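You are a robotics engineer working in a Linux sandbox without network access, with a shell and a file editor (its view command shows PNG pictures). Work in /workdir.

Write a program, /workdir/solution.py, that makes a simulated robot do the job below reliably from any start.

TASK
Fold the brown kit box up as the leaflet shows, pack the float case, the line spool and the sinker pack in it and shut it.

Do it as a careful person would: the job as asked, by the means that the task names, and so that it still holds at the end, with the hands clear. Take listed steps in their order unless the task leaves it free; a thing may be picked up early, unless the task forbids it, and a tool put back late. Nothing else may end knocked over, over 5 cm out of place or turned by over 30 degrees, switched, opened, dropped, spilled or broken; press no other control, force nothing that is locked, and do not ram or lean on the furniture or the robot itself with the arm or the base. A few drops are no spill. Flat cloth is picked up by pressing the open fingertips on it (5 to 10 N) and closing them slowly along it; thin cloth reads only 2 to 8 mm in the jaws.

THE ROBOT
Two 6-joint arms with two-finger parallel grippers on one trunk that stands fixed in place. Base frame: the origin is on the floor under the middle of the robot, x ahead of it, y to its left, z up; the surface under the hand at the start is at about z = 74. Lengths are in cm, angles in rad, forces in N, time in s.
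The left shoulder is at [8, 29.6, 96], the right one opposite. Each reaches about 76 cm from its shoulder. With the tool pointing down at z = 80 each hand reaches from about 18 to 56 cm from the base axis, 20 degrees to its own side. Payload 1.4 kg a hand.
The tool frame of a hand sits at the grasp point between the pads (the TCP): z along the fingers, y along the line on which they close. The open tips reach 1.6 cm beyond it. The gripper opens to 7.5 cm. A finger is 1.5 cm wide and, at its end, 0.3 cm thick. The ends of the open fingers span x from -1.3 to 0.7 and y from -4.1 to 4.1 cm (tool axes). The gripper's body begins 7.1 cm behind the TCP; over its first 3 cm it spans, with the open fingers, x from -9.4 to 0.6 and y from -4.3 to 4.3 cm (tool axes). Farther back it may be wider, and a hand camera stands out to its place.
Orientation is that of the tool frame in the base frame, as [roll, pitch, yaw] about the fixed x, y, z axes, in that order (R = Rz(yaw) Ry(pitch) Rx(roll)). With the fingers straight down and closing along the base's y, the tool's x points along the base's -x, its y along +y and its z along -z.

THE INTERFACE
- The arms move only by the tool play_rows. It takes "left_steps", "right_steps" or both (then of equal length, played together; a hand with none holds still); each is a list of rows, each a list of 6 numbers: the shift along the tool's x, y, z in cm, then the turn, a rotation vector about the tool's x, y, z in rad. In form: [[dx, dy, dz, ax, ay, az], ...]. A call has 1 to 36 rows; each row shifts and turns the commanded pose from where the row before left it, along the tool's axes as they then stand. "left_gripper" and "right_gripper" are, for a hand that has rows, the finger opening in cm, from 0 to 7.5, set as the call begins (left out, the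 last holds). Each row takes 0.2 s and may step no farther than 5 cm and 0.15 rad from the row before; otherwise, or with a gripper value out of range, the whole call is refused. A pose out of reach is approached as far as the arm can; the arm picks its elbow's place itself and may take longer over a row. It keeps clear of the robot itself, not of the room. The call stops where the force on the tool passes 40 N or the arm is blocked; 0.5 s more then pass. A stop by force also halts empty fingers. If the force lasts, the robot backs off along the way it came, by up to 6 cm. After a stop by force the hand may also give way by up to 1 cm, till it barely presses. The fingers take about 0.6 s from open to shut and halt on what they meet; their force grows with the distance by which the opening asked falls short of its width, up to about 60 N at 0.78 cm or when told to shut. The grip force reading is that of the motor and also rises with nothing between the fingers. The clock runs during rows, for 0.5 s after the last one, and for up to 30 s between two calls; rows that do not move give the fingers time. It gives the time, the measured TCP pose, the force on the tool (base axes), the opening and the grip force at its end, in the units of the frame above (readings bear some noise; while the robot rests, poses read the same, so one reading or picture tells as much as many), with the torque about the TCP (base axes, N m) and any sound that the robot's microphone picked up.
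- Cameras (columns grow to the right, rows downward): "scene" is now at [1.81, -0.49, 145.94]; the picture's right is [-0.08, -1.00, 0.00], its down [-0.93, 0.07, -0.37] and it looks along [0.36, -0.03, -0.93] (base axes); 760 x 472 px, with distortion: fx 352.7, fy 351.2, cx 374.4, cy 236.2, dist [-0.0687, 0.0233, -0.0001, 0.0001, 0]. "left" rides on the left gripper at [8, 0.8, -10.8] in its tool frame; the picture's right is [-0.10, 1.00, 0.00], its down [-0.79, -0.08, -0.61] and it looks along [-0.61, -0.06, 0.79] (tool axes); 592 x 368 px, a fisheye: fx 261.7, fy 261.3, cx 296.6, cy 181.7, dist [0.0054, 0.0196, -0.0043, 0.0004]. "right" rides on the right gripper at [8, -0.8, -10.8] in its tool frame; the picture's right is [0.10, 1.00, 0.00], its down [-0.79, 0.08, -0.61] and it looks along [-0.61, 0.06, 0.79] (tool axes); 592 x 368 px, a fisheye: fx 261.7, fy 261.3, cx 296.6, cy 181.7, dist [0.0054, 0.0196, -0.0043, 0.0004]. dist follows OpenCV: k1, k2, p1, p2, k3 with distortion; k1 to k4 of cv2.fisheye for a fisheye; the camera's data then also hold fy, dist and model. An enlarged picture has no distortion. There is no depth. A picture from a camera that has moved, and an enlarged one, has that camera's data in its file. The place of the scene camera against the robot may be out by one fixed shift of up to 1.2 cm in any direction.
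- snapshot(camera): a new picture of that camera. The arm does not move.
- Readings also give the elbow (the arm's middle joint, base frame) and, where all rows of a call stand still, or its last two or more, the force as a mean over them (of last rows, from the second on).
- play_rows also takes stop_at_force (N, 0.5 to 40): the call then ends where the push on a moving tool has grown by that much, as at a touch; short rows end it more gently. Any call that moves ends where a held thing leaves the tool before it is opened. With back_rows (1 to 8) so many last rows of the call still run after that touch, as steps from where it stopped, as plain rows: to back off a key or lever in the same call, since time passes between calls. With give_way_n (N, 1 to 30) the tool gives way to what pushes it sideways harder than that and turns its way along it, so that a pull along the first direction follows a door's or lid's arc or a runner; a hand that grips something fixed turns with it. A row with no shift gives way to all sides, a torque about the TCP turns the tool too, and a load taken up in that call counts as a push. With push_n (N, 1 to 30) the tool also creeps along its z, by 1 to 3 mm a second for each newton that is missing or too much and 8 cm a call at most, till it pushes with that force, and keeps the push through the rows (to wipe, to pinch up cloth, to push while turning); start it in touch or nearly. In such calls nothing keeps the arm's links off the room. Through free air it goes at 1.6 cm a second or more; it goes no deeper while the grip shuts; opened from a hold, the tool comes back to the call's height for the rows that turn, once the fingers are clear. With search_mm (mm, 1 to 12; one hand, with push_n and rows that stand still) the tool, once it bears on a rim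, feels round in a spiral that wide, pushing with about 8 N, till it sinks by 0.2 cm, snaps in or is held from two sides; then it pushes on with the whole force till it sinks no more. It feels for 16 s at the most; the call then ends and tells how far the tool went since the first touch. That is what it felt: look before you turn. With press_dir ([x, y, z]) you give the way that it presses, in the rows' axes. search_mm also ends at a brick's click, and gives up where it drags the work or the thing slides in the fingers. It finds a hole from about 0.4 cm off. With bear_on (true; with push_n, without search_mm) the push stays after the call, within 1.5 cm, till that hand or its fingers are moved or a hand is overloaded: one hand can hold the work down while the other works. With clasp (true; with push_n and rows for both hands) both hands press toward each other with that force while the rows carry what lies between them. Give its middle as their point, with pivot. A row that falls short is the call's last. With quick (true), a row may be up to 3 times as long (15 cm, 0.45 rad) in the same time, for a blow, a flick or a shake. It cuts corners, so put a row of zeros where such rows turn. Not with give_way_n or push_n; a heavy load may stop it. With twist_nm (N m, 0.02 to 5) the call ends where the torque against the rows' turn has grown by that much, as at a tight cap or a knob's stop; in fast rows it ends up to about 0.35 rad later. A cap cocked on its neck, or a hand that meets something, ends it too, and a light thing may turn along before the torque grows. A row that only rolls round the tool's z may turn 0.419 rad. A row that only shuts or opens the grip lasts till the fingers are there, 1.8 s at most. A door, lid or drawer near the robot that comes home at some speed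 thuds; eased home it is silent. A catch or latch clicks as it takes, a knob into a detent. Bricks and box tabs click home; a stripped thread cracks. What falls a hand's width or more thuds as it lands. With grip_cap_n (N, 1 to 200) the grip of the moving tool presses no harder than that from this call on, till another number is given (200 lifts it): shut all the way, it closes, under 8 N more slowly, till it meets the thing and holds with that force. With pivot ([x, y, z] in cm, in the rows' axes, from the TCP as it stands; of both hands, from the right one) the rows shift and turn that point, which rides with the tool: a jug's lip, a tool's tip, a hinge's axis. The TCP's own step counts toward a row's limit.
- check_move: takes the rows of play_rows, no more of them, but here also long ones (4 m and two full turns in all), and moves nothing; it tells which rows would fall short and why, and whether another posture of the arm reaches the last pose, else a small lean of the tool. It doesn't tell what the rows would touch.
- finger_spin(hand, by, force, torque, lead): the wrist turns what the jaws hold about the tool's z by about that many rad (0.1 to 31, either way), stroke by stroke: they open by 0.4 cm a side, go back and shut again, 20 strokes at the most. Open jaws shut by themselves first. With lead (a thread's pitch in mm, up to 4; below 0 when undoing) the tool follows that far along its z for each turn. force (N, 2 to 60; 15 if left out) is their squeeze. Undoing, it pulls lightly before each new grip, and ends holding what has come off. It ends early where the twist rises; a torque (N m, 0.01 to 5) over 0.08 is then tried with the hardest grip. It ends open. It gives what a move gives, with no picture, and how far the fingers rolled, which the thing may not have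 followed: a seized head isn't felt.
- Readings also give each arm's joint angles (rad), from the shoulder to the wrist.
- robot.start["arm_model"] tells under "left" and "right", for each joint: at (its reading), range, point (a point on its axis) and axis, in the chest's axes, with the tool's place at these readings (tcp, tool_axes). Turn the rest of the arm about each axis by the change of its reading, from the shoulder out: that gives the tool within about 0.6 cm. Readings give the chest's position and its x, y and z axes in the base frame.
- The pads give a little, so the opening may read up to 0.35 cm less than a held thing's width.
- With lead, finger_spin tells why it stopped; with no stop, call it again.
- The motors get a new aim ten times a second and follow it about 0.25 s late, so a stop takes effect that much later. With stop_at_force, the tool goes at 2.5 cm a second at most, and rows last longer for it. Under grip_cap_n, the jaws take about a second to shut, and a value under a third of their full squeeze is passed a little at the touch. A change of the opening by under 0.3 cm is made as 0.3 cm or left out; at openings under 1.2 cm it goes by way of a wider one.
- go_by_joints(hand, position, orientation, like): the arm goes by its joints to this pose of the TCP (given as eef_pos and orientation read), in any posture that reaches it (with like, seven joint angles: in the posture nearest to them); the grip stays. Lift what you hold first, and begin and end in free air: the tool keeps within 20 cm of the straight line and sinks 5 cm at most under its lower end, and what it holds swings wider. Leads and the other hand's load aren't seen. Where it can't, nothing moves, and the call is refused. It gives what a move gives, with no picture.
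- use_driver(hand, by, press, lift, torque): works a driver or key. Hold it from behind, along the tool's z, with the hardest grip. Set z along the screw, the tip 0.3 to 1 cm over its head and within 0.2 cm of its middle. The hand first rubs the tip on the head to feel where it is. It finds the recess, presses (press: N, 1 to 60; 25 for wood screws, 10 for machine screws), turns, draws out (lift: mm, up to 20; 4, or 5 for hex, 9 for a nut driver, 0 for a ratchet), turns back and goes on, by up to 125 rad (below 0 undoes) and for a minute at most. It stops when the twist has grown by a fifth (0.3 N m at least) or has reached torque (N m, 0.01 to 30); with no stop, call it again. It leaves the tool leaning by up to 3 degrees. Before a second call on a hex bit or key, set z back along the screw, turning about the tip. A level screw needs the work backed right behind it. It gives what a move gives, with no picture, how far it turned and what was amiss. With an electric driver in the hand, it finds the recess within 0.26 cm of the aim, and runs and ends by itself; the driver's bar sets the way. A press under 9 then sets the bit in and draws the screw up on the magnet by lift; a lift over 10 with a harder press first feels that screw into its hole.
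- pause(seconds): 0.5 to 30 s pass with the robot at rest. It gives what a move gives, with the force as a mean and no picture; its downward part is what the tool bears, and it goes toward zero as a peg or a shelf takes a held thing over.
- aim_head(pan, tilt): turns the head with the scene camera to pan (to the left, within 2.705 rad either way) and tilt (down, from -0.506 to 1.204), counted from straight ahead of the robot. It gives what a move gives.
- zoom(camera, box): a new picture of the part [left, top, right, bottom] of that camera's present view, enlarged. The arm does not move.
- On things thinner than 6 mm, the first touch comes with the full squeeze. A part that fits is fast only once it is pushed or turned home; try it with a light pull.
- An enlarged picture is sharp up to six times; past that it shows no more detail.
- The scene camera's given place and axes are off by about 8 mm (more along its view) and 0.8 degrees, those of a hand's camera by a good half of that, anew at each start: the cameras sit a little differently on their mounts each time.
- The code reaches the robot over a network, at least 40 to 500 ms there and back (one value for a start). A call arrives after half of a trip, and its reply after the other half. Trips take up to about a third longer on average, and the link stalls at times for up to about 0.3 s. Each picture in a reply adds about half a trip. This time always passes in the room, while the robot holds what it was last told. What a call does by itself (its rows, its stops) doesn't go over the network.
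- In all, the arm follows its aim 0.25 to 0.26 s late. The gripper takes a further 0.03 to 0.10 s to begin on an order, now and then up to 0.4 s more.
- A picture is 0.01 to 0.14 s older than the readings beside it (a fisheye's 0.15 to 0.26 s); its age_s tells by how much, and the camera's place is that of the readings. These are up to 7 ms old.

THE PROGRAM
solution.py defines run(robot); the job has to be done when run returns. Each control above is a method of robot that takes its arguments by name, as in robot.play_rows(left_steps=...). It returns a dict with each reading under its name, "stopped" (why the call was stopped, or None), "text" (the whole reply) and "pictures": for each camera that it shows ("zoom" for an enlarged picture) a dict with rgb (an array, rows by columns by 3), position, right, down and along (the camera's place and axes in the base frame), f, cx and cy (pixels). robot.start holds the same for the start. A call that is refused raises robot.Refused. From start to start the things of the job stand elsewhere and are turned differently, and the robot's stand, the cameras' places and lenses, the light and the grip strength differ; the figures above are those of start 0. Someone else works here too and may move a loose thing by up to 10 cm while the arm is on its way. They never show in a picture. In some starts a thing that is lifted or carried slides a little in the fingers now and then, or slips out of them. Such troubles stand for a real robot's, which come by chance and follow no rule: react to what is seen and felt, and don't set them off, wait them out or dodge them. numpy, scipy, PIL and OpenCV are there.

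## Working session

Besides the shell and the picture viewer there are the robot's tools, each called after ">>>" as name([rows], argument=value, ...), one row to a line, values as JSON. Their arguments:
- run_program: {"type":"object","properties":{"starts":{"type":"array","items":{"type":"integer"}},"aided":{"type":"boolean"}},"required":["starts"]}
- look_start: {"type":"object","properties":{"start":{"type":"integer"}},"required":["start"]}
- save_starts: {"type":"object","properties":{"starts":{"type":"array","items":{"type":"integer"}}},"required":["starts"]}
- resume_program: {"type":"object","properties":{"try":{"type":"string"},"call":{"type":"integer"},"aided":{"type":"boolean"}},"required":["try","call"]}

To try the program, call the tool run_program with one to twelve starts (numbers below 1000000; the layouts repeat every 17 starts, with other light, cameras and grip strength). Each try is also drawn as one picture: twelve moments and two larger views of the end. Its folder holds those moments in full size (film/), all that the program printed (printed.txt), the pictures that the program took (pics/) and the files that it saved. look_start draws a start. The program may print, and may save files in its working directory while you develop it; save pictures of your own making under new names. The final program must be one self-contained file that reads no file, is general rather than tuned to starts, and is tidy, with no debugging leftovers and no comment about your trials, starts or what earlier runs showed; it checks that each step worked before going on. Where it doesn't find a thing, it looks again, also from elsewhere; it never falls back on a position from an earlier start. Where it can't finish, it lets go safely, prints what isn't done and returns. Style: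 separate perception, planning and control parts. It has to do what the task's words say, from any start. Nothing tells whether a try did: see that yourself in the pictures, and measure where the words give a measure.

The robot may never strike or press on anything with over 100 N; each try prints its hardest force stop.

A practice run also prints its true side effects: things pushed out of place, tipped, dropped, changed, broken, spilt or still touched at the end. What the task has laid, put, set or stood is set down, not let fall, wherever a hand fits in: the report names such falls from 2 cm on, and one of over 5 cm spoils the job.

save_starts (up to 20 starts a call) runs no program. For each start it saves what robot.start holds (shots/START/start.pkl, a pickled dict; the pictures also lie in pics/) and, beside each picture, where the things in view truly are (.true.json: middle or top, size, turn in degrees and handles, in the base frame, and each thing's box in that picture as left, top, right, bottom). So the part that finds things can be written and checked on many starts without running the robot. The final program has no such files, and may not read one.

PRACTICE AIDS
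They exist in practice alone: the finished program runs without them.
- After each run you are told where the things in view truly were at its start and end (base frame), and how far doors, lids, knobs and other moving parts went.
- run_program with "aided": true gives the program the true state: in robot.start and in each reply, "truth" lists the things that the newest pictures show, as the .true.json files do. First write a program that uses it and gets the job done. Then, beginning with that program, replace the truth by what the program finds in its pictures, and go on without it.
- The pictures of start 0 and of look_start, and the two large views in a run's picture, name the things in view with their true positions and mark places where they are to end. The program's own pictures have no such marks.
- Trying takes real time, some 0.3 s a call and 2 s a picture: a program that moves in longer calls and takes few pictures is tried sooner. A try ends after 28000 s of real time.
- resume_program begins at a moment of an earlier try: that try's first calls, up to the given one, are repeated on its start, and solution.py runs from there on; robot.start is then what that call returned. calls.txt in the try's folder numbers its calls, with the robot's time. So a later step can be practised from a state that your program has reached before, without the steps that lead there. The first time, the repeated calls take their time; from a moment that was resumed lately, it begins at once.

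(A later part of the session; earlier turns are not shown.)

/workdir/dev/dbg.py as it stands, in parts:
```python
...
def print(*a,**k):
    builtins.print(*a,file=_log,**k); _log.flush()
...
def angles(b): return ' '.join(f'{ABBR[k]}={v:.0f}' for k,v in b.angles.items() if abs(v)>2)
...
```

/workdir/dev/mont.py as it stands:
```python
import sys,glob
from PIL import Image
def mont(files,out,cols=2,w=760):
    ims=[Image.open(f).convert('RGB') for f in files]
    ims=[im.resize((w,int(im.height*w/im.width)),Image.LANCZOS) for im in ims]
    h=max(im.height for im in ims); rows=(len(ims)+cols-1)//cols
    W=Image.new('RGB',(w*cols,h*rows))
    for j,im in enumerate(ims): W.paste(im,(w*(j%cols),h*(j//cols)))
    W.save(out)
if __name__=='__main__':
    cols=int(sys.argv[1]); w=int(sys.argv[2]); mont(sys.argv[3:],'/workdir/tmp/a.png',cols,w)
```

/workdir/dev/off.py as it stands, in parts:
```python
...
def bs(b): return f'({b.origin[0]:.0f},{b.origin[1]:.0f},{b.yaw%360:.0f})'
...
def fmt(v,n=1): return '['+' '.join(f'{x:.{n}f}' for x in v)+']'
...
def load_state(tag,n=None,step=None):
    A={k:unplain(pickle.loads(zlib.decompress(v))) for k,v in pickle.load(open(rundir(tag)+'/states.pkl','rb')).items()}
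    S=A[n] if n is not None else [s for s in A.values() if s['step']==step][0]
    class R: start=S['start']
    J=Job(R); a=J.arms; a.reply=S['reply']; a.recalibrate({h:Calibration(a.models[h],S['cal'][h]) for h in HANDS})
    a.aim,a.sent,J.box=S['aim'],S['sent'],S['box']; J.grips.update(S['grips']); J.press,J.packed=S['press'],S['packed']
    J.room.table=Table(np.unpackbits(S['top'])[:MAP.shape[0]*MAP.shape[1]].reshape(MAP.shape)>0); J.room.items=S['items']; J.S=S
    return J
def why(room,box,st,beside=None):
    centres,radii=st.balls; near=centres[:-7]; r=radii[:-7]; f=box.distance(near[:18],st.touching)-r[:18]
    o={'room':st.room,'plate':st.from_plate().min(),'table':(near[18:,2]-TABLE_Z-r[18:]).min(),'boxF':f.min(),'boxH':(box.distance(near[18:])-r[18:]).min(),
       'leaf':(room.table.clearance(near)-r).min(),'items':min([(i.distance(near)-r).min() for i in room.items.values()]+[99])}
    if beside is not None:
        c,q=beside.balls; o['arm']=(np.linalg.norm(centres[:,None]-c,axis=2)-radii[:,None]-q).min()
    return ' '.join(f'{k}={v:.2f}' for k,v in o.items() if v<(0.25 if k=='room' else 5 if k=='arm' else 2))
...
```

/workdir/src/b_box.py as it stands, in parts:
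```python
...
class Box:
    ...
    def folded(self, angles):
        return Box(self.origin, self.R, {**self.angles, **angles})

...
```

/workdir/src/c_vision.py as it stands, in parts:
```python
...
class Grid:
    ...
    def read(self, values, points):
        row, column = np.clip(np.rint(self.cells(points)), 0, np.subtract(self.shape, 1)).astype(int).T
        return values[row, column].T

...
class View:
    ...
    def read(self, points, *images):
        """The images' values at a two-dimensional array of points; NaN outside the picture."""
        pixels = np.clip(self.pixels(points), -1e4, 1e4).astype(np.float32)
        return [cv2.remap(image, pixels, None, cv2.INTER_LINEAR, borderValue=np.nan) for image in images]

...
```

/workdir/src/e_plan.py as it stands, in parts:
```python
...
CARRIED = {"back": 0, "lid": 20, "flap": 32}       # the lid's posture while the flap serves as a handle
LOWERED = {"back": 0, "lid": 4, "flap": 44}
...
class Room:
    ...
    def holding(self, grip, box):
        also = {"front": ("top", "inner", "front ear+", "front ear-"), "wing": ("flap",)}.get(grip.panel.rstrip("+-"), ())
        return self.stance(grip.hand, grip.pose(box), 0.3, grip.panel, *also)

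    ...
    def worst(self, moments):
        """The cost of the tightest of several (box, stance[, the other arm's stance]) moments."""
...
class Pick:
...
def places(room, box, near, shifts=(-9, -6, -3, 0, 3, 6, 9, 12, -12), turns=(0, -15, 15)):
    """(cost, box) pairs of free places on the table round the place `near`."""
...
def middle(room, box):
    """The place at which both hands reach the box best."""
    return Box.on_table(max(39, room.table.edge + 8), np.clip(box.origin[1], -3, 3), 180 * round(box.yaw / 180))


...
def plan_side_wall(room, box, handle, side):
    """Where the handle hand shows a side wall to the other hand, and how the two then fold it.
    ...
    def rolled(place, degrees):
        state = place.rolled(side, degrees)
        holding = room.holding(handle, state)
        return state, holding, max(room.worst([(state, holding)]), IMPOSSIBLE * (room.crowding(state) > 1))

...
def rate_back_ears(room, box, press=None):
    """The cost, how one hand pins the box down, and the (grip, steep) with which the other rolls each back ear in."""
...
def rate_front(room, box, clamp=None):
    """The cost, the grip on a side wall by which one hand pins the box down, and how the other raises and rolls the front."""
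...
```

```bash
cd /workdir; cat src/b_box.py; cat dev/dbg.py
```

```text
# ======================================================================================
# The kit box.  Its frame: origin on the table under the base's middle, v toward the lid,
# u across, z up.  Panels are given as they lie in the flat blank; angles are in degrees.
# ======================================================================================

CARD = 0.3


def _panels():
    """name -> (parent, a point of the crease, direction away from the crease, outline)."""
    def mirrored(half):
        return half + [(-u, v) for u, v in half[::-1]]

    table = {
        "base": (None, (0, 0), (0, 1), mirrored([(8.65, -8.15), (8.65, 8.15)])),
        "front": ("base", (0, -8.15), (0, -1), mirrored([(8.8, -13.25), (8.8, -8.15)])),
        "top": ("front", (0, -13.25), (0, -1), mirrored([(8.4, -13.93), (8.4, -13.25)])),
        "inner": ("top", (0, -13.93), (0, -1), mirrored(
            [(3.05, -18.93), (3.15, -19.22), (6.4, -19.22), (6.5, -18.93), (8.1, -18.93), (8.4, -13.93)])),
        "back": ("base", (0, 8.15), (0, 1), mirrored([(8.65, 8.15), (8.65, 13.26)])),
        "lid": ("back", (0, 13.26), (0, 1), mirrored([(8.3, 13.26), (8.3, 28.55)])),
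        "flap": ("lid", (0, 28.55), (0, 1), mirrored([(7.75, 28.55), (6.6, 33.0)])),
    }
    wall = [(8.65, -7.9), (13.77, -7.9), (13.77, 7.9), (8.65, 7.9)]
    ear = [(8.97, 7.82), (13.6, 7.82), (13.6, 11.8), (12.65, 13.8), (8.97, 13.8)]
    wing = [(8.2, 13.95), (9.3, 14.15), (10.2, 14.75), (11.4, 16.4), (12.55, 18.75), (12.55, 26.35), (8.2, 28.0)]
    for s, tag in ((1, "+"), (-1, "-")):
        table["side" + tag] = ("base", (8.65 * s, 0), (s, 0), [(s * u, v) for u, v in wall])
        table["wing" + tag] = ("lid", (8.2 * s, 22), (s, 0), [(s * u, v) for u, v in wing])
        for e, end in ((-1, "front"), (1, "back")):
            table[f"{end} ear{tag}"] = ("side" + tag, (11.3 * s, 7.82 * e), (0, e), [(s * u, e * v) for u, v in ear])
    return {name: (parent, vec(*at, CARD / 2), vec(*out, 0), np.array(outline, float))
            for name, (parent, at, out, outline) in table.items()}


PANELS = _panels()
CREASES = [name for name in PANELS if name != "base"]


def _solid(outline):
    """A panel as half-spaces: its two faces first, then the sides of its convex hull."""
    hull = cv2.convexHull(outline.astype(np.float32))[:, 0].astype(float)
    side = np.roll(hull, -1, 0) - hull
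    out = np.column_stack([side[:, 1], -side[:, 0], 0 * side[:, 0]]) / np.linalg.norm(side, axis=1)[:, None]
    return np.vstack([UP, -UP, out]), np.r_[CARD, 0, (out[:, :2] * hull).sum(1)]


SOLIDS = {name: _solid(outline) for name, (*_, outline) in PANELS.items()}


class Box:
    """Pose of the base and angles of all creases."""

    def __init__(self, origin, R, angles=None):
        self.origin, self.R = np.asarray(origin, float), R
        self.angles = dict(angles or dict.fromkeys(CREASES, 0.0))
        self.placed = {"base": (self.origin, R)}

    @classmethod
    def on_table(cls, x, y, yaw, angles=None):
        return cls((x, y, TABLE_Z), turn(UP, yaw), angles)

    @property
    def yaw(self):
        return np.degrees(np.arctan2(self.R[1, 0] - self.R[0, 1], self.R[0, 0] + self.R[1, 1]))

    def point(self, *uvz):
        return self.origin + self.R @ vec(*uvz)

    def way(self, *uvz):
        return self.R @ vec(*uvz)

    def local(self, points):
        return (points - self.origin) @ self.R

    def folded(self, angles):
        return Box(self.origin, self.R, {**self.angles, **angles})

    def moved(self, by=(0, 0, 0), R=np.eye(3), about=None):
        about = self.origin if about is None else about
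        return Box(about + R @ (self.origin - about) + by, R @ self.R, self.angles)

    def place(self, name):
        """The shift and rotation that take a panel from the flat blank to where it is."""
        if name not in self.placed:
            parent, at, out, _ = PANELS[name]
            shift, R = self.place(parent)
            folded = R @ rot(vec(out[1], -out[0], 0) * np.radians(self.angles[name]))
            self.placed[name] = (shift + R @ at - folded @ at, folded)
        return self.placed[name]

    @property
    def placements(self):
        return {name: self.place(name) for name in PANELS}

    def on_panel(self, panel, u, v, z=CARD / 2):
        shift, R = self.place(panel)
        return shift + R @ vec(u, v, z)

    def solids(self):
        """The corners of each panel."""
        return [shift + PANELS[name][3] @ R[:, :2].T + R[:, 2] * CARD / 2 for name, (shift, R) in self.placements.items()]

    def hinge_axes(self):
        return np.array([self.place(name)[1] @ cross(PANELS[name][2], UP) for name in CREASES])

    def distance(self, points, without=()):
        """Roughly how far each point is from the nearest panel."""
        return np.min([((points - shift) @ (R @ SOLIDS[name][0].T) - SOLIDS[name][1]).max(1)
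                       for name, (shift, R) in self.placements.items() if name not in without], 0)

    def toward(self, goal, share):
        R = rot(rotvec(goal.R @ self.R.T) * share) @ self.R
        return Box(self.origin + (goal.origin - self.origin) * share, R,
                   {name: a + (goal.angles[name] - a) * share for name, a in self.angles.items()})

    def levelled(self):
        return Box.on_table(*self.origin[:2], self.yaw, self.angles)

    def rolled(self, side, degrees):
        """Tipped on the table about a line along v, so that the given side goes up."""
        low = "side+" if side * degrees < 0 else "side-"
        u = (13.77 if degrees > 0 and self.angles[low] < 20 else 8.8) * (1 if low == "side+" else -1)
        return self.moved(R=turn(self.way(0, -side, 0), degrees), about=self.point(u, 0, 0))

    def pitched(self, degrees):
        """Tipped on the table about the lid's crease, so that the front goes up."""
        return self.moved(R=turn(self.way(-1, 0, 0), degrees), about=self.point(0, 13.26, 0))

# ---- development only
import builtins, pickle, zlib, sys, time
np.set_printoptions(precision=2, suppress=True, linewidth=200)
_log=open('log.txt','w')
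def print(*a,**k):
    builtins.print(*a,file=_log,**k); _log.flush()
def fmt(v,n=1): return '['+' '.join(f'{x:.{n}f}' for x in v)+']'
TRUE={'right side':'side+','left side':'side-','right front ear':'front ear+','left front ear':'front ear-','right back ear':'back ear+','left back ear':'back ear-',
 'front wall':'front','wall top':'top','inner wall':'inner','back wall':'back','lid':'lid','lid flap':'flap','right lid wing':'wing+','left lid wing':'wing-'}
ABBR={'side+':'s+','side-':'s-','front ear+':'fe+','front ear-':'fe-','back ear+':'be+','back ear-':'be-','front':'F','top':'T','inner':'I','back':'B','lid':'L','flap':'fl','wing+':'w+','wing-':'w-'}
class Truth:
    def __init__(s): s.box=Box.on_table(0,0,0); s.tilt=0; s.items={}; s.shown={}
    def take(s,r):
        for t in r.get('truth',[]):
            n=t['name'].replace('brown kit box ','')
            if n in TRUE: s.box.angles[TRUE[n]]=t['now']
            elif n=='brown kit box': s.box=Box.on_table(*t['centre'][:2],t['yaw'],s.box.angles); s.tilt=t['tilt']; s.z=t['centre'][2]
            else: s.items[n]=t
        P=[];Q=[]; flat=Box((0,0,0),np.eye(3),s.box.angles)
        for t in r.get('truth',[]):
            n=t['name'].replace('brown kit box ','')
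            if n in TRUE and PANELS[TRUE[n]][0] in ('base','side+','side-'):
                P.append(flat.on_panel(TRUE[n],*PANELS[TRUE[n]][1])); Q.append(t['pivot'])
            elif n=='brown kit box': P.append(vec(0,0,.15)); Q.append(t['centre'])
        if len(P)>3:
            P=np.array(P);Q=np.array(Q,float); R=Rotation.align_vectors(Q-Q.mean(0),P-P.mean(0))[0].as_matrix()
            o=Q.mean(0)-R@P.mean(0)
            s.box=Box(o,R,s.box.angles) if s.tilt>0.7 or o[2]>74.15 else Box.on_table(*o[:2],Box(o,R).yaw,s.box.angles)
        else: s.box=Box(s.box.origin,s.box.R,s.box.angles)
        seen={TRUE.get(t['name'].replace('brown kit box ','')):t for t in r.get('truth',[])}
        piv={k:seen[k]['pivot'] for k in ('lid','flap','wing+','wing-') if k in seen}
        hid=[k for k in ('back','lid') if k not in seen]
        if piv and hid:
            def f(x):
                b=s.box.folded(dict(zip(hid,x)))
                return np.r_[np.concatenate([(s.box.R.T@(b.on_panel(k,*PANELS[k][1])-p))[1:] for k,p in piv.items() if k in('lid','flap')]+[[]]),(x-x0)/300]
            x0=np.array([s.box.angles[k] for k in hid]); s.box=s.box.folded(dict(zip(hid,least_squares(f,x0).x)))
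    def text(s,full=False):
        o=' '.join(f'{ABBR[k]}={v:.0f}' for k,v in s.box.angles.items() if (full and abs(v)>0.5) or abs(v-s.shown.get(k,0))>0.9)
        s.shown.update({k:v for k,v in s.box.angles.items() if abs(v-s.shown.get(k,0))>0.9})
        b=f' B{fmt(s.box.origin[:2])}{s.box.yaw%360:.0f}'+(f'/{s.tilt:.0f}' if s.tilt else '')
        if b!=s.shown.get('b') or full: o+=b
        s.shown['b']=b; return o
truth=Truth()
class Spy:
    """wraps the robot: logs each call"""
    def __init__(s,robot):
        s.r=robot; s.start=dict(robot.start); s.Refused=robot.Refused; s.n=0; s.clock=0; truth.take(s.start); s.aided='truth' in s.start
        if STATE: s.start.update(STATE_START); s.n=STATE[0]
    def __getattr__(s,name):
        def call(**k):
            r=getattr(s.r,name)(**k); s.n+=1; truth.take(r); s.clock=r.get('clock',s.clock)
            for p in r.get('pictures',{}).values(): p['n']=s.n; p['name']='zoom' if name=='zoom' else k.get('camera')
            if name=='play_rows':
                o=f"  #{s.n} {r['clock']:.0f}s"
                for h in HANDS:
                    if h+'_steps' in k:
                        A=JOB.arms; A.reply=r; p,R=A.pose(h); b=truth.box if s.aided else JOB.box
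                        o+=f" {h[0]}{len(k[h+'_steps'])}{fmt(b.local(p+1.6*R[:,2]))} F{fmt(-b.R.T@r[h+'_ft_force'],0)} w{r[h+'_gripper_width']:.1f}/{r[h+'_finger_force']:.0f}"
                ex=[l[:90] for l in r['text'].split('\n') if 'out of reach' not in l and not l.startswith(('stopped','left_','right_','chest','head','clock','left joints','right joints','stops so','truth'))]
                print(o,truth.text() if s.aided else '',*ex)
            bad=[l for l in r['text'].split('\n') if 'out of reach' in l or l.startswith('stopped')]
            if bad: print('!!',s.n,*[l[:110] for l in bad],*[fmt(r[h+'_ft_force'],0) for h in HANDS])
            return r
        return call
def bs(b): return f'({b.origin[0]:.1f},{b.origin[1]:.1f},{b.yaw%360:.0f})'
def angles(b): return ' '.join(f'{ABBR[k]}={v:.0f}' for k,v in b.angles.items() if abs(v)>2)
def plain(o):
    if isinstance(o,Box): return ('Box',o.origin,o.R,dict(o.angles))
    if isinstance(o,(Grip,Item,Press,Pick)): return (type(o).__name__,dict(o.__dict__))
    if isinstance(o,View): return ('View',{k:v for k,v in o.lens.items() if k!='rgb'},o.eye,o.axes,o.cast)
    if isinstance(o,dict): return {k:plain(v) for k,v in o.items()}
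    if isinstance(o,(list,tuple)): return type(o)(plain(v) for v in o)
    return o
def unplain(o):
    if isinstance(o,dict): return {k:unplain(v) for k,v in o.items()}
    if isinstance(o,tuple) and o and isinstance(o[0],str):
        if o[0]=='Box': return Box(*o[1:])
        g=object.__new__(globals()[o[0]]); g.__dict__.update(o[1]); return g
    return o
SAVED={}; LOOKS=[]
def save_state(J,step):
    A=J.arms
    SAVED[A.robot.n]=zlib.compress(pickle.dumps(plain(dict(aim=A.aim,sent=A.sent,heading=A.heading,box=None if J.box is NO_BOX else J.box,grips=J.grips,angles=truth.box.angles,
        cal={h:A.calibration[h].errors for h in HANDS},items=J.room.items,top=np.packbits(J.room.table.inside>0),press=J.press,packed=J.packed,loads=J.room.loads,
        casts=J.eyes.casts,scene=J.eyes.scene_error,step=step,clicks=A.clicks,reply={k:v for k,v in A.reply.items() if k not in ('pictures','truth','arm_model')},
        start={k:v for k,v in A.robot.start.items() if k not in ('pictures','truth')}))))
    pickle.dump(SAVED,open('states.pkl','wb'))
def restore(J,S):
    A=J.arms; A.reply=S['reply']
    A.recalibrate({h:Calibration(A.models[h],S['cal'][h]) for h in HANDS})
    A.aim,A.sent,A.heading,J.box=S['aim'],S['sent'],S['heading'],S['box'] or NO_BOX; J.grips.update(S['grips'])
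    J.room.table=Table(np.unpackbits(S['top'])[:MAP.shape[0]*MAP.shape[1]].reshape(MAP.shape)>0); J.room.items=S['items']; J.room.loads=S['loads']
    J.press,J.packed,J.eyes.casts,J.eyes.scene_error=S['press'],S['packed'],S['casts'],S['scene']
    truth.box.angles.update(S['angles']); A.clicks=S.get('clicks',2*(S['step']>10)); J.packed={k:(*v,0)[:3] for k,v in J.packed.items()}
S0=unplain(pickle.loads(zlib.decompress(STATE[1]))) if STATE else None
STATE_START=S0 and S0['start']
def box_error(b,t):
    d=t.local(b.origin); w=np.degrees(rotvec(t.R.T@b.R))
    return f'{fmt(d)}{fmt(w,0)} '+' '.join(f'{ABBR[k]}{b.angles[k]-t.angles[k]:+.0f}' for k in CREASES if abs(b.angles[k]-t.angles[k])>3.5)
_follow=follow_box
def follow_box(views,top,box,doubt,holds,tolerance):
    R=JOB.arms.robot; t=Box(truth.box.origin,truth.box.R,truth.box.angles)
    LOOKS.append(plain(dict(n=R.n,views=views,box=box,doubt=doubt,holds=holds,truth=t if R.aided else None,top=np.packbits(top))))
    pickle.dump(LOOKS,open('looks.pkl','wb'))
    b=_follow(views,top,box,doubt,holds,tolerance); m=Evidence(views[0][0],top).misfit(b)
    print(f' look #{R.n} mis{m:.0f}',*(['err',box_error(b,t),'| prior',box_error(box,t)[:30]] if R.aided else [bs(b),'moved',box_error(b,box)]))
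    return b
_note=Seeing.note_item
def note_item(J,view,score,item,*a):
    ok=_note(J,view,score,item,*a); t=truth.items.get(item.name); it=J.room.items.get(item.name)
    print(f'  item #{J.arms.robot.n} {item.name[:6]} {score:.2f} {ok}',*([fmt(it.centre[:2]),f'{it.yaw:.0f}'] if ok else []),*(['true',fmt(t['centre']),t['yaw']] if t else [])); return ok
Seeing.note_item=note_item
_calibrate=calibrate
def calibrate(kin,sightings,box):
    r=_calibrate(kin,sightings,box); pickle.dump(plain((sightings,box,truth.box)),open('cal.pkl','wb'))
    print(' cal misfits',fmt(r[2]),'err',box_error(r[1],truth.box),*[fmt(np.degrees(r[0][h].zeros)) for h in HANDS]); return r
_attempt=attempt
def attempt(J,step,**k):
    i=J.todo.index(step); save_state(J,i); t0=time.process_time()
    print(f'== {i} {J.names[i]} #{J.arms.robot.n} {J.arms.robot.clock:.0f}s',bs(J.box),*([truth.text(True)] if J.arms.robot.aided else [angles(J.box)]))
    if i>=STOP_AT: raise SystemError('stop')
    return _attempt(J,step,**k)
_Job=Job; STOP_AT=99
class Job(_Job):
    def __init__(J,robot):
        global JOB
        super().__init__(robot); JOB=J
        if S0: restore(J,S0); J.eyes.view('scene')
    def steps(J):
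        s=super().steps(); J.names,J.todo=[a for a,_ in s],[b for _,b in s]
        return s[S0['step']:] if S0 else s
    def let_go(J):
        if not (sys.exc_info()[0] is SystemError): super().let_go()
_run=run
def run(robot):
    try: _run(Spy(robot))
    except Exception:
        import traceback; print(*[l.strip()[:110] for l in traceback.format_exc().split('\n')[-40:] if l.startswith('  File') or not l.startswith(' ')][-7:],sep='\n')
    print('END',JOB.arms.robot.n,f'{JOB.arms.robot.clock:.0f}s cpu {time.process_time():.0f}',truth.text(True))
```

```bash
cd /workdir; grep -n "^==\|^trouble\|^not done\|^END" runs/074_start31/log.txt | cut -c1-220; sed -n '/^== 2 /,/^== 6 /p' runs/074_start31/log.txt | grep -v "^!!" | tail -62 | cut -c1-170
```

```text
1:== 0 find the things #0 0s (0.0,0.0,0)  B[37.2 13.1]149
27:== 1 make room for folding #42 79s (37.3,13.1,149) B=2 L=-3 B[37.2 13.1]149
39:== 2 fold side wall +1 #55 102s (37.0,13.1,149)  B[37.2 13.1]149
92:== 3 fold side wall -1 #131 224s (41.8,15.2,180) L=21 fl=30 s+=82 fe+=-1 be+=-1 s-=1 B[41.8 15.2]180
106:== 4 fold front ear+ #149 256s (28.5,6.9,192) F=1 L=18 fl=33 s+=66 fe+=-1 be+=-1 s-=76 fe-=-1 be-=-1 B[28.5 6.9]192/4
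112:trouble: no free way for the left hand
138:== 5 fold front ear- #186 323s (42.3,11.9,165) F=1 B=-1 L=6 fl=41 s+=67 fe+=84 be+=-1 s-=76 fe-=-1 be-=-1 B[42.1 12.1]165
149:== 6 set the box down #199 354s (35.8,3.4,180) F=1 B=-2 L=8 fl=40 s+=67 fe+=84 be+=-1 s-=76 fe-=85 be-=-1 B[35.6 3.7]179/1
150:trouble: no way to set the box down
166:trouble: no way to set the box down
179:trouble: no way to set the box down
192:trouble: no way to set the box down
193:not done: set the box down; fold back ear+; fold back ear-; fold the front wall; lock the inner wall; fold the back wall; fold wing+; fold wing-; fold the flap; put the box ready for packing; pack the float case; pac
197:END 247 406s cpu 28 B=-1 L=14 fl=37 s+=67 fe+=84 be+=-1 s-=76 fe-=85 be-=-1 B[35.4 6.0]180
  #126 222s l1[8.9 0.2 3.2] F[-0 1 -0] w4.0/0 s+=82
  #127 223s l4[9.3 0.1 7.5] F[0 -0 1] w4.0/0 
  #128 224s r2[0.2 28.9 7.1] F[-0 0 -1] w0.2/49  B[41.8 15.2]180
 look #131 mis0 err [-0.0 0.0 -0.1][-0 0 0]  | prior [-0.2 0.2 0.0][0 -0 0] s--4
== 3 fold side wall -1 #131 224s (41.8,15.2,180) L=21 fl=30 s+=82 fe+=-1 be+=-1 s-=1 B[41.8 15.2]180
  #132 228s r6[0.5 28.8 7.2] F[2 -1 0] w0.2/50 L=21 B[27.5 6.4]194
  #133 230s r4[0.4 28.8 7.2] F[0 0 0] w0.2/50  B[27.0 6.2]194/15
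  #134 233s l11[-13.6 0.5 2.3] F[-2 1 -1] w7.5/0 
 look #137 mis4 err [0.1 0.1 0.2][-0 0 0]  | prior [0.3 0.2 0.1][-0 0 1] 
  #138 235s l5[-11.1 1.4 -0.4] F[0 -0 -0] w7.5/0  B[26.9 6.2]194/15
  #139 237s l4[-10.7 1.6 2.1] F[1 -0 2] w0.2/50 L=23 fl=30 s-=43 B[26.2 6.0]196/15
  #140 238s l1[-10.7 1.6 2.1] F[1 -1 1] w0.2/50 
  #141 242s l16[-6.6 1.7 2.4] F[10 -0 6] w0.2/50 r16[0.7 28.9 7.4] F[-5 1 1] w0.3/50 F=1 L=21 fl=26 s+=57 s-=130 fe-=-2 B[28.8 6.5]199/4
  #143 252s l10[-9.1 1.5 2.9] F[-1 1 0] w0.2/50 r10[0.6 28.9 7.2] F[1 -2 -1] w0.2/50 fl=31 s+=66 s-=84 B[27.5 6.2]193/1
  #144 253s l1[-8.6 1.2 2.8] F[-0 -0 -0] w4.0/0 s-=76 B[27.7 6.2]193/1
  #145 254s l3[-8.9 -0.1 7.0] F[-0 -0 1] w4.0/0  B[27.8 6.3]192/1
  #146 256s r2[0.6 29.0 6.5] F[0 -0 -0] w0.2/50 L=18 fl=33 B[28.5 6.9]192/4
 look #149 mis6 err [0.0 0.1 -0.0][-0 -0 0] s++16 | prior [1.7 0.6 -0.4][-0 -4 3] s++17 
== 4 fold front ear+ #149 256s (28.5,6.9,192) F=1 L=18 fl=33 s+=66 fe+=-1 be+=-1 s-=76 fe-=-1 be-=-1 B[28.5 6.9]192/4
  #150 258s l3[-8.7 0.2 12.2] F[1 -0 0] w4.0/0 
  #151 259s r4[0.5 30.0 2.8] F[-1 -0 -1] w0.2/50 B=-2 L=8 fl=40 B[35.2 6.6]181/1
  #152 267s l36[7.9 -10.1 8.4] F[1 -0 -0] w4.0/0  B[35.3 6.6]180/1
  #153 270s l9[8.9 -12.1 6.9] F[1 -1 -1] w4.0/0  B[35.4 6.6]180/1
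 look #156 mis0 err [-0.1 -0.0 -0.0][0 0 0]  | prior [-0.6 0.6 -0.1][-0 0 -0] L-4 f
trouble: no free way for the left hand
  #157 272s l1[8.9 -12.0 6.9] F[1 0 0] w4.5/0 
  #158 273s l3[9.7 -13.1 11.1] F[2 0 -0] w4.5/0 
  #159 274s r1[0.4 30.2 2.4] F[-0 0 -1] w4.5/0 L=12 fl=20
  #160 276s r4[-0.1 33.5 5.5] F[0 0 1] w4.5/0 
  #161 281s l21[11.1 -35.3 24.7] F[0 0 1] w4.5/0  B[35.4 6.6]181/1
  #162 283s r9[11.4 48.5 24.5] F[1 1 -0] w4.5/0 B=-1 B[35.4 6.6]180/1
 look #165 mis0 err [-0.1 0.0 -0.0][0 -0 1]  | prior [-0.1 -0.0 0.0][0 0 1] L-8 fl+
  item #166 float  0.68 True [28.4 46.7] 339 true [28.5 46.6 74.9] -23.0
  item #166 line s 0.72 True [48.3 46.7] 0 true [48.3 46.6 74.8] -92.0
  item #166 sinker 0.84 True [36.4 -34.7] 0 true [36.2 -34.6 74.9] 179.0
  #167 287s r9[-0.3 32.0 6.4] F[1 1 0] w7.5/0 
 look #170 mis0 err [0.2 -0.1 -0.0][-1 -0 0]  | prior [-0.1 0.0 -0.0][-1 0 0] 
  #171 289s r5[0.1 30.1 2.7] F[0 -0 1] w7.5/0  B[35.4 6.6]181/1
  #172 291s r4[0.3 29.1 4.2] F[-0 -1 -0] w0.2/50 fl=57 B[35.5 6.7]180/1
  #173 292s r1[0.3 29.1 4.3] F[-0 -1 -1] w0.2/50 
  #174 294s r6[0.3 29.8 2.9] F[1 -1 -0] w0.2/50 B=-2 L=8 fl=41 B[42.2 12.0]165
  #175 298s l17[11.9 -11.5 6.3] F[1 0 -1] w4.0/0 
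 look #178 mis0 err [-0.1 -0.0 0.1][0 -0 0]  | prior [0.2 0.0 0.0][-0 -0 0] L-4
  #179 300s l5[10.0 -11.5 2.8] F[-1 0 -0] w4.0/0 
  #180 302s l4[9.9 -11.5 2.8] F[-1 1 0] w0.2/50 
  #181 303s l1[9.9 -11.5 2.8] F[-1 0 -1] w0.2/50 
  #182 310s l30[7.7 -4.8 3.8] F[1 1 -0] w0.2/50 r30[0.3 29.8 2.8] F[1 -1 -1] w0.2/50 B=-1 L=6 fe+=143 B[42.2 12.1]165
  #184 320s l12[6.3 -8.2 4.2] F[-2 0 -1] w0.2/50 r12[0.2 29.8 2.8] F[1 -2 -0] w0.2/50 fe+=85 B[42.1 12.1]165
  #185 321s l1[6.3 -8.1 4.3] F[-1 0 -1] w4.0/0 
  #186 323s l3[8.3 -8.0 8.3] F[0 0 2] w4.0/0 
== 5 fold front ear- #186 323s (42.3,11.9,165) F=1 B=-1 L=6 fl=41 s+=67 fe+=84 be+=-1 s-=76 fe-=-1 be-=-1 B[42.1 12.1]165
  #187 324s r5[0.4 29.9 2.9] F[-1 1 -1] w0.2/50 B=-2 B[35.8 3.6]179
  #188 328s l15[-9.9 -13.4 6.7] F[-2 -0 1] w4.0/0  B[35.8 3.5]179/1
 look #191 mis0 err [0.0 0.1 -0.0][0 -0 0]  | prior [-0.2 0.5 -0.1][-0 0 1] 
  #192 331s l5[-9.3 -11.8 3.1] F[1 -0 -0] w4.0/0 
  #193 333s l4[-9.4 -11.8 2.9] F[-0 -0 -1] w0.2/50 fe-=-1 B[35.7 3.5]179
  #194 334s l1[-9.4 -11.8 2.9] F[-1 1 1] w0.2/50 
  #195 341s l30[-7.1 -4.5 3.5] F[-3 1 -0] w0.2/50 r30[0.4 29.7 2.6] F[0 -0 1] w0.2/50 B=-3 L=8 fe-=144 B[35.6 3.6]179/1
  #197 352s l12[-5.7 -8.2 4.0] F[2 -2 1] w0.2/50 r12[0.4 29.7 3.1] F[1 -0 -1] w0.2/50 B=-1 fe-=85 B[35.6 3.7]179
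  #198 353s l1[-5.7 -8.1 4.0] F[1 -1 1] w4.0/0  B[35.6 3.7]179/1
  #199 354s l3[-4.4 -8.4 8.2] F[2 -0 -0] w4.0/0 
== 6 set the box down #199 354s (35.8,3.4,180) F=1 B=-2 L=8 fl=40 s+=67 fe+=84 be+=-1 s-=76 fe-=85 be-=-1 B[35.6 3.7]179/1
```

```bash
cd /workdir; cat > dev/t52.py <<'E'
exec(open('/workdir/dev/off.py').read())
import collections
J=load_state('074_start31',step=3); room=J.room
print('edge',room.table.edge,{k:(fmt(i.centre[:2]),round(i.yaw)) for k,i in room.items.items()},J.grips)
handle=J.grips['right']
place,grip,steep,up,down=plan_side_wall(room,J.box.folded(CARRIED),handle,-1)
print(bs(place),grip,steep,up,down)
st=place.rolled(-1,down).folded({'side-':144})
print(why(room,st,room.holding(grip,st)))
for c,p in sorted(places(room,J.box.folded(CARRIED),middle(room,J.box)),key=lambda x:x[0])[:25]: print(f'{c:.2f}',bs(p),why(room,p,room.holding(handle,p)),end=' | ')
J=load_state('074_start31',step=6); room=J.room; handle=J.grips['right']; box=J.box.folded(LOWERED)
print(); print({k:round(v) for k,v in box.angles.items()})
for c,p in sorted(places(room,box,middle(room,box),(-6,-3,0,3,6),(0,-15,15,-30,30)),key=lambda x:x[0])[:20]:
    print(f'{c:.2f}',bs(p),f'{room.worst([(p,room.holding(handle,p))]):.1f}',f"{rate_back_ears(room,p.folded({'lid':13,'flap':20}))[0]:.1f}",f"{rate_front(room,p.folded({'back ear+':90,'back ear-':90}))[0]:.1f}",end=' | ')
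E
export OMP_NUM_THREADS=1; python3 dev/t52.py; ls runs/074_start31 runs/074_start31/film | head -30; grep -n "class Table" -A42 src/c_vision.py
```

```text
edge 19.0 {'float case': ('[28.4 46.7]', 336), 'line spool': ('[48.2 46.7]', 0), 'sinker pack': ('[35.8 -34.8]', -3)} {'right': right flap along 0 lean 0 facing 1}
(27,6,195) left side- along 1.5 lean -15 facing -1 45 15 -20
plate=1.56 boxF=1.05 boxH=1.54
0.10 (36,3,180) boxF=1.55 | 0.14 (36,6,180) boxF=1.55 | 0.15 (39,3,165) plate=0.79 boxF=1.55 | 0.18 (36,0,180) boxF=1.55 | 0.20 (33,3,180) boxF=1.55 | 0.22 (33,0,180) boxF=1.55 | 0.22 (33,6,180) boxF=1.55 | 0.22 (36,9,180) boxF=1.55 | 0.25 (36,3,165) plate=-1.25 boxF=1.55 | 0.25 (39,6,165) plate=0.79 boxF=1.55 | 0.28 (33,-3,180) boxF=1.55 | 0.28 (33,9,180) boxF=1.55 | 0.29 (36,0,165) plate=-1.25 boxF=1.55 | 0.29 (36,6,165) plate=-1.25 boxF=1.55 | 0.30 (30,3,180) plate=0.96 boxF=1.55 | 0.32 (30,0,180) plate=0.96 boxF=1.55 | 0.32 (30,6,180) plate=0.96 boxF=1.55 | 0.32 (36,12,180) boxF=1.55 | 0.35 (39,9,165) plate=0.79 boxF=1.55 | 0.36 (30,-3,180) plate=0.96 boxF=1.55 | 0.36 (30,9,180) plate=0.96 boxF=1.55 | 0.36 (33,12,180) boxF=1.55 | 0.37 (36,9,165) plate=-1.25 boxF=1.55 | 0.40 (27,3,180) plate=-1.19 boxF=1.55 | 0.41 (36,15,180) boxF=1.55 | 
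{'front': 2, 'top': -1, 'inner': 1, 'back': 0, 'lid': 4, 'flap': 44, 'side+': 66, 'wing+': 1, 'front ear+': 84, 'back ear+': 1, 'side-': 77, 'wing-': 0, 'front ear-': 84, 'back ear-': 2}
0.10 (36,3,180) 0.0 9.0 1.4 | 0.14 (36,6,180) 0.0 9.0 1.4 | 0.15 (39,3,165) 9.0 9.0 2.4 | 0.20 (33,3,180) 0.0 9.0 1.4 | 0.22 (33,6,180) 0.0 9.0 1.4 | 0.22 (36,9,180) 0.0 9.0 1.4 | 0.25 (36,3,165) 9.0 9.0 2.4 | 0.25 (39,6,165) 9.0 9.0 2.4 | 0.28 (33,9,180) 0.0 9.0 1.4 | 0.29 (36,6,165) 9.0 9.0 2.4 | 0.30 (39,3,150) 9.0 9.0 3.2 | 0.34 (36,0,180) 0.1 9.0 1.4 | 0.35 (33,3,165) 9.0 9.0 9.0 | 0.35 (39,9,165) 9.0 9.0 2.4 | 0.37 (33,6,165) 9.0 9.0 2.6 | 0.37 (36,9,165) 9.0 9.0 2.4 | 0.40 (36,3,150) 9.0 9.0 2.8 | 0.40 (39,0,150) 9.0 9.0 3.1 | 0.40 (39,6,150) 9.0 9.0 3.2 | 0.42 (33,0,180) 0.0 9.0 1.4 | runs/074_start31:
cal.pkl
calls.txt
film
film.png
log.txt
looks.pkl
pics
printed.txt
solution.py
states.pkl

runs/074_start31/film:
00_0s.png
01_16s.png
02_44s.png
03_68s.png
04_81s.png
05_112s.png
06_146s.png
07_184s.png
08_249s.png
09_284s.png
10_359s.png
11_406s.png
59:class Table:
60-    """The table top: its near edge, the foot of the leaflet at its back, and the lower things that stand there."""
61-
62-    CLUTTER_HEIGHT = 11
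63-
64-    def __init__(self, top):
65-        x, y = MAP.points[..., 0], MAP.points[..., 1]
66-        columns = top.sum(0) > 20 * MAP.density
67-        near, far = np.where(top, x, np.inf).min(0), np.where(top, x, -np.inf).max(0)
68-        self.edge, self.back = np.median(near[columns]), np.percentile(far[columns & (abs(y[0] - 5) < 15)], 35)
69-        self.top = top & (x > self.edge + 1)
70-        self.inside, self.from_clutter = MAP.depth(top), MAP.depth(top | (x < self.edge + 25) | ~columns)
71-
72-    def margin(self, points):
73-        """How far points lie inside the free part of the top."""
74-        return MAP.read(self.inside, points)
75-
76-    def clearance(self, points):
77-        """How far points are from the things at the back."""
78-        height = points[:, 2] - TABLE_Z
79-        return np.minimum(self.back - 1 + np.maximum(height, 0) / 5 - points[:, 0],
80-                          np.hypot(MAP.read(self.from_clutter, points), np.maximum(height - self.CLUTTER_HEIGHT, 0)))
81-
82-
83-# ======================================================================================
84-# Perception: pictures
85-# ======================================================================================
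86-
87-class View:
88-    """A picture and its camera.  Colours are measured against the green table's; `hue` is 0 there and 1 on card."""
89-
90-    def __init__(self, picture, cast=None):
91-        self.lens, self.eye = picture, np.array(picture["position"], float)
92-        self.axes = np.array([picture[axis] for axis in ("right", "down", "along")], float).T
93-        rgb = cv2.GaussianBlur(picture["rgb"].astype(np.float32), (0, 0), 0.7) + 4
94-        red, green, blue = np.log(rgb).transpose(2, 0, 1)
95-        table = (2 * green - red - blue > 0.18) & (abs(red - green + 0.2) < 0.19) & (green > np.log(50))
96-        self.cast = cast = [np.median((part - green)[table]) for part in (red, blue)] if table.mean() > 0.04 else cast or (-0.16, -0.13)
97-        self.light, self.hue, self.blue = green, (red - green - cast[0]) / 0.35, (blue - green - cast[1]) / 0.35
98-        self.hue[(rgb[..., 0] > 250) & (self.hue > 0.3) & (self.blue < 0.1)] = 1
99-        self.redness = rgb[..., 0] - rgb[..., 1] * np.exp(cast[0])
100-
101-    def moved(self, shift, R):
```

```bash
cd /workdir; cat dev/pic.py; ls runs/074_start31/pics | grep -v json | tr '\n' ' ' | cut -c1-1500
```

```text
import sys,glob,re
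# pic.py RUN CALL [n]: picture files of the n picture calls from CALL on
d=glob.glob('/workdir/runs/'+sys.argv[1])[0]; calls=[l.split() for l in open(d+'/calls.txt') if l[0].isdigit()]
calls=[int(c[0]) for c in calls if c[3] in('zoom','snapshot')]; files=sorted((f for f in glob.glob(d+'/pics/*.png') if not f.split('/')[-1].startswith('000')),key=lambda f:int(f.split('/')[-1].split('_')[0]))
pairs=list(zip(calls[::-1],files[::-1]))[::-1]
print(*[f for c,f in pairs if c>=int(sys.argv[2])][:int(sys.argv[3]) if len(sys.argv)>3 else 3])
000_left.png 000_right.png 000_scene.png 005_scene.png 006_scene.png 007_zoom.png 008_zoom.png 009_zoom.png 010_zoom.png 013_left.png 015_left.png 018_left.png 020_left.png 023_left.png 025_left.png 028_left.png 033_right.png 035_right.png 038_right.png 040_right.png 043_right.png 045_right.png 048_right.png 051_zoom.png 052_scene.png 053_scene.png 055_right.png 062_zoom.png 063_left.png 064_right.png 069_right.png 072_zoom.png 073_left.png 074_right.png 078_zoom.png 079_left.png 080_right.png 083_zoom.png 084_left.png 085_right.png 089_zoom.png 090_left.png 091_right.png 093_zoom.png 094_left.png 095_right.png 099_zoom.png 100_left.png 101_right.png 104_zoom.png 105_left.png 106_right.png 111_zoom.png 112_right.png 124_zoom.png 125_left.png 126_right.png 128_zoom.png 129_left.png 130_right.png 141_zoom.png 142_left.png 143_right.png 154_zoom.png 155_left.png 156_right.png 161_zoom.png 162_left.png 163_right.png 174_zoom.png 175_left.png 176_right.png 182_zoom.png 183_left.png 184_right.png 192_zoom.png 193_left.png 194_right.png 195_scene.png 197_zoom.png 198_left.png 199_right.png 205_zoom.png 206_left.png 207_right.png 220_zoom.png 221_left.png 222_right.png 239_zoom.png 240_left.png 241_right.png 242_scene.png 244_zoom.png 245_left.png 246_right.png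 253_zoom.png 254_left.png 255_right.png 256_scene.png 258_zoom.png 259_left.png 260_right.png 267_zoom.png 268_left.png 269_right.png 270_scene.png 272_zoom.png 273_left.png 274_right.png 
```

```bash
cd /workdir; python3 dev/mont.py 2 700 runs/074_start31/film/08_249s.png runs/074_start31/pics/142_left.png runs/074_start31/pics/143_right.png runs/074_start31/pics/195_scene.png
```

```text
(no output)
```

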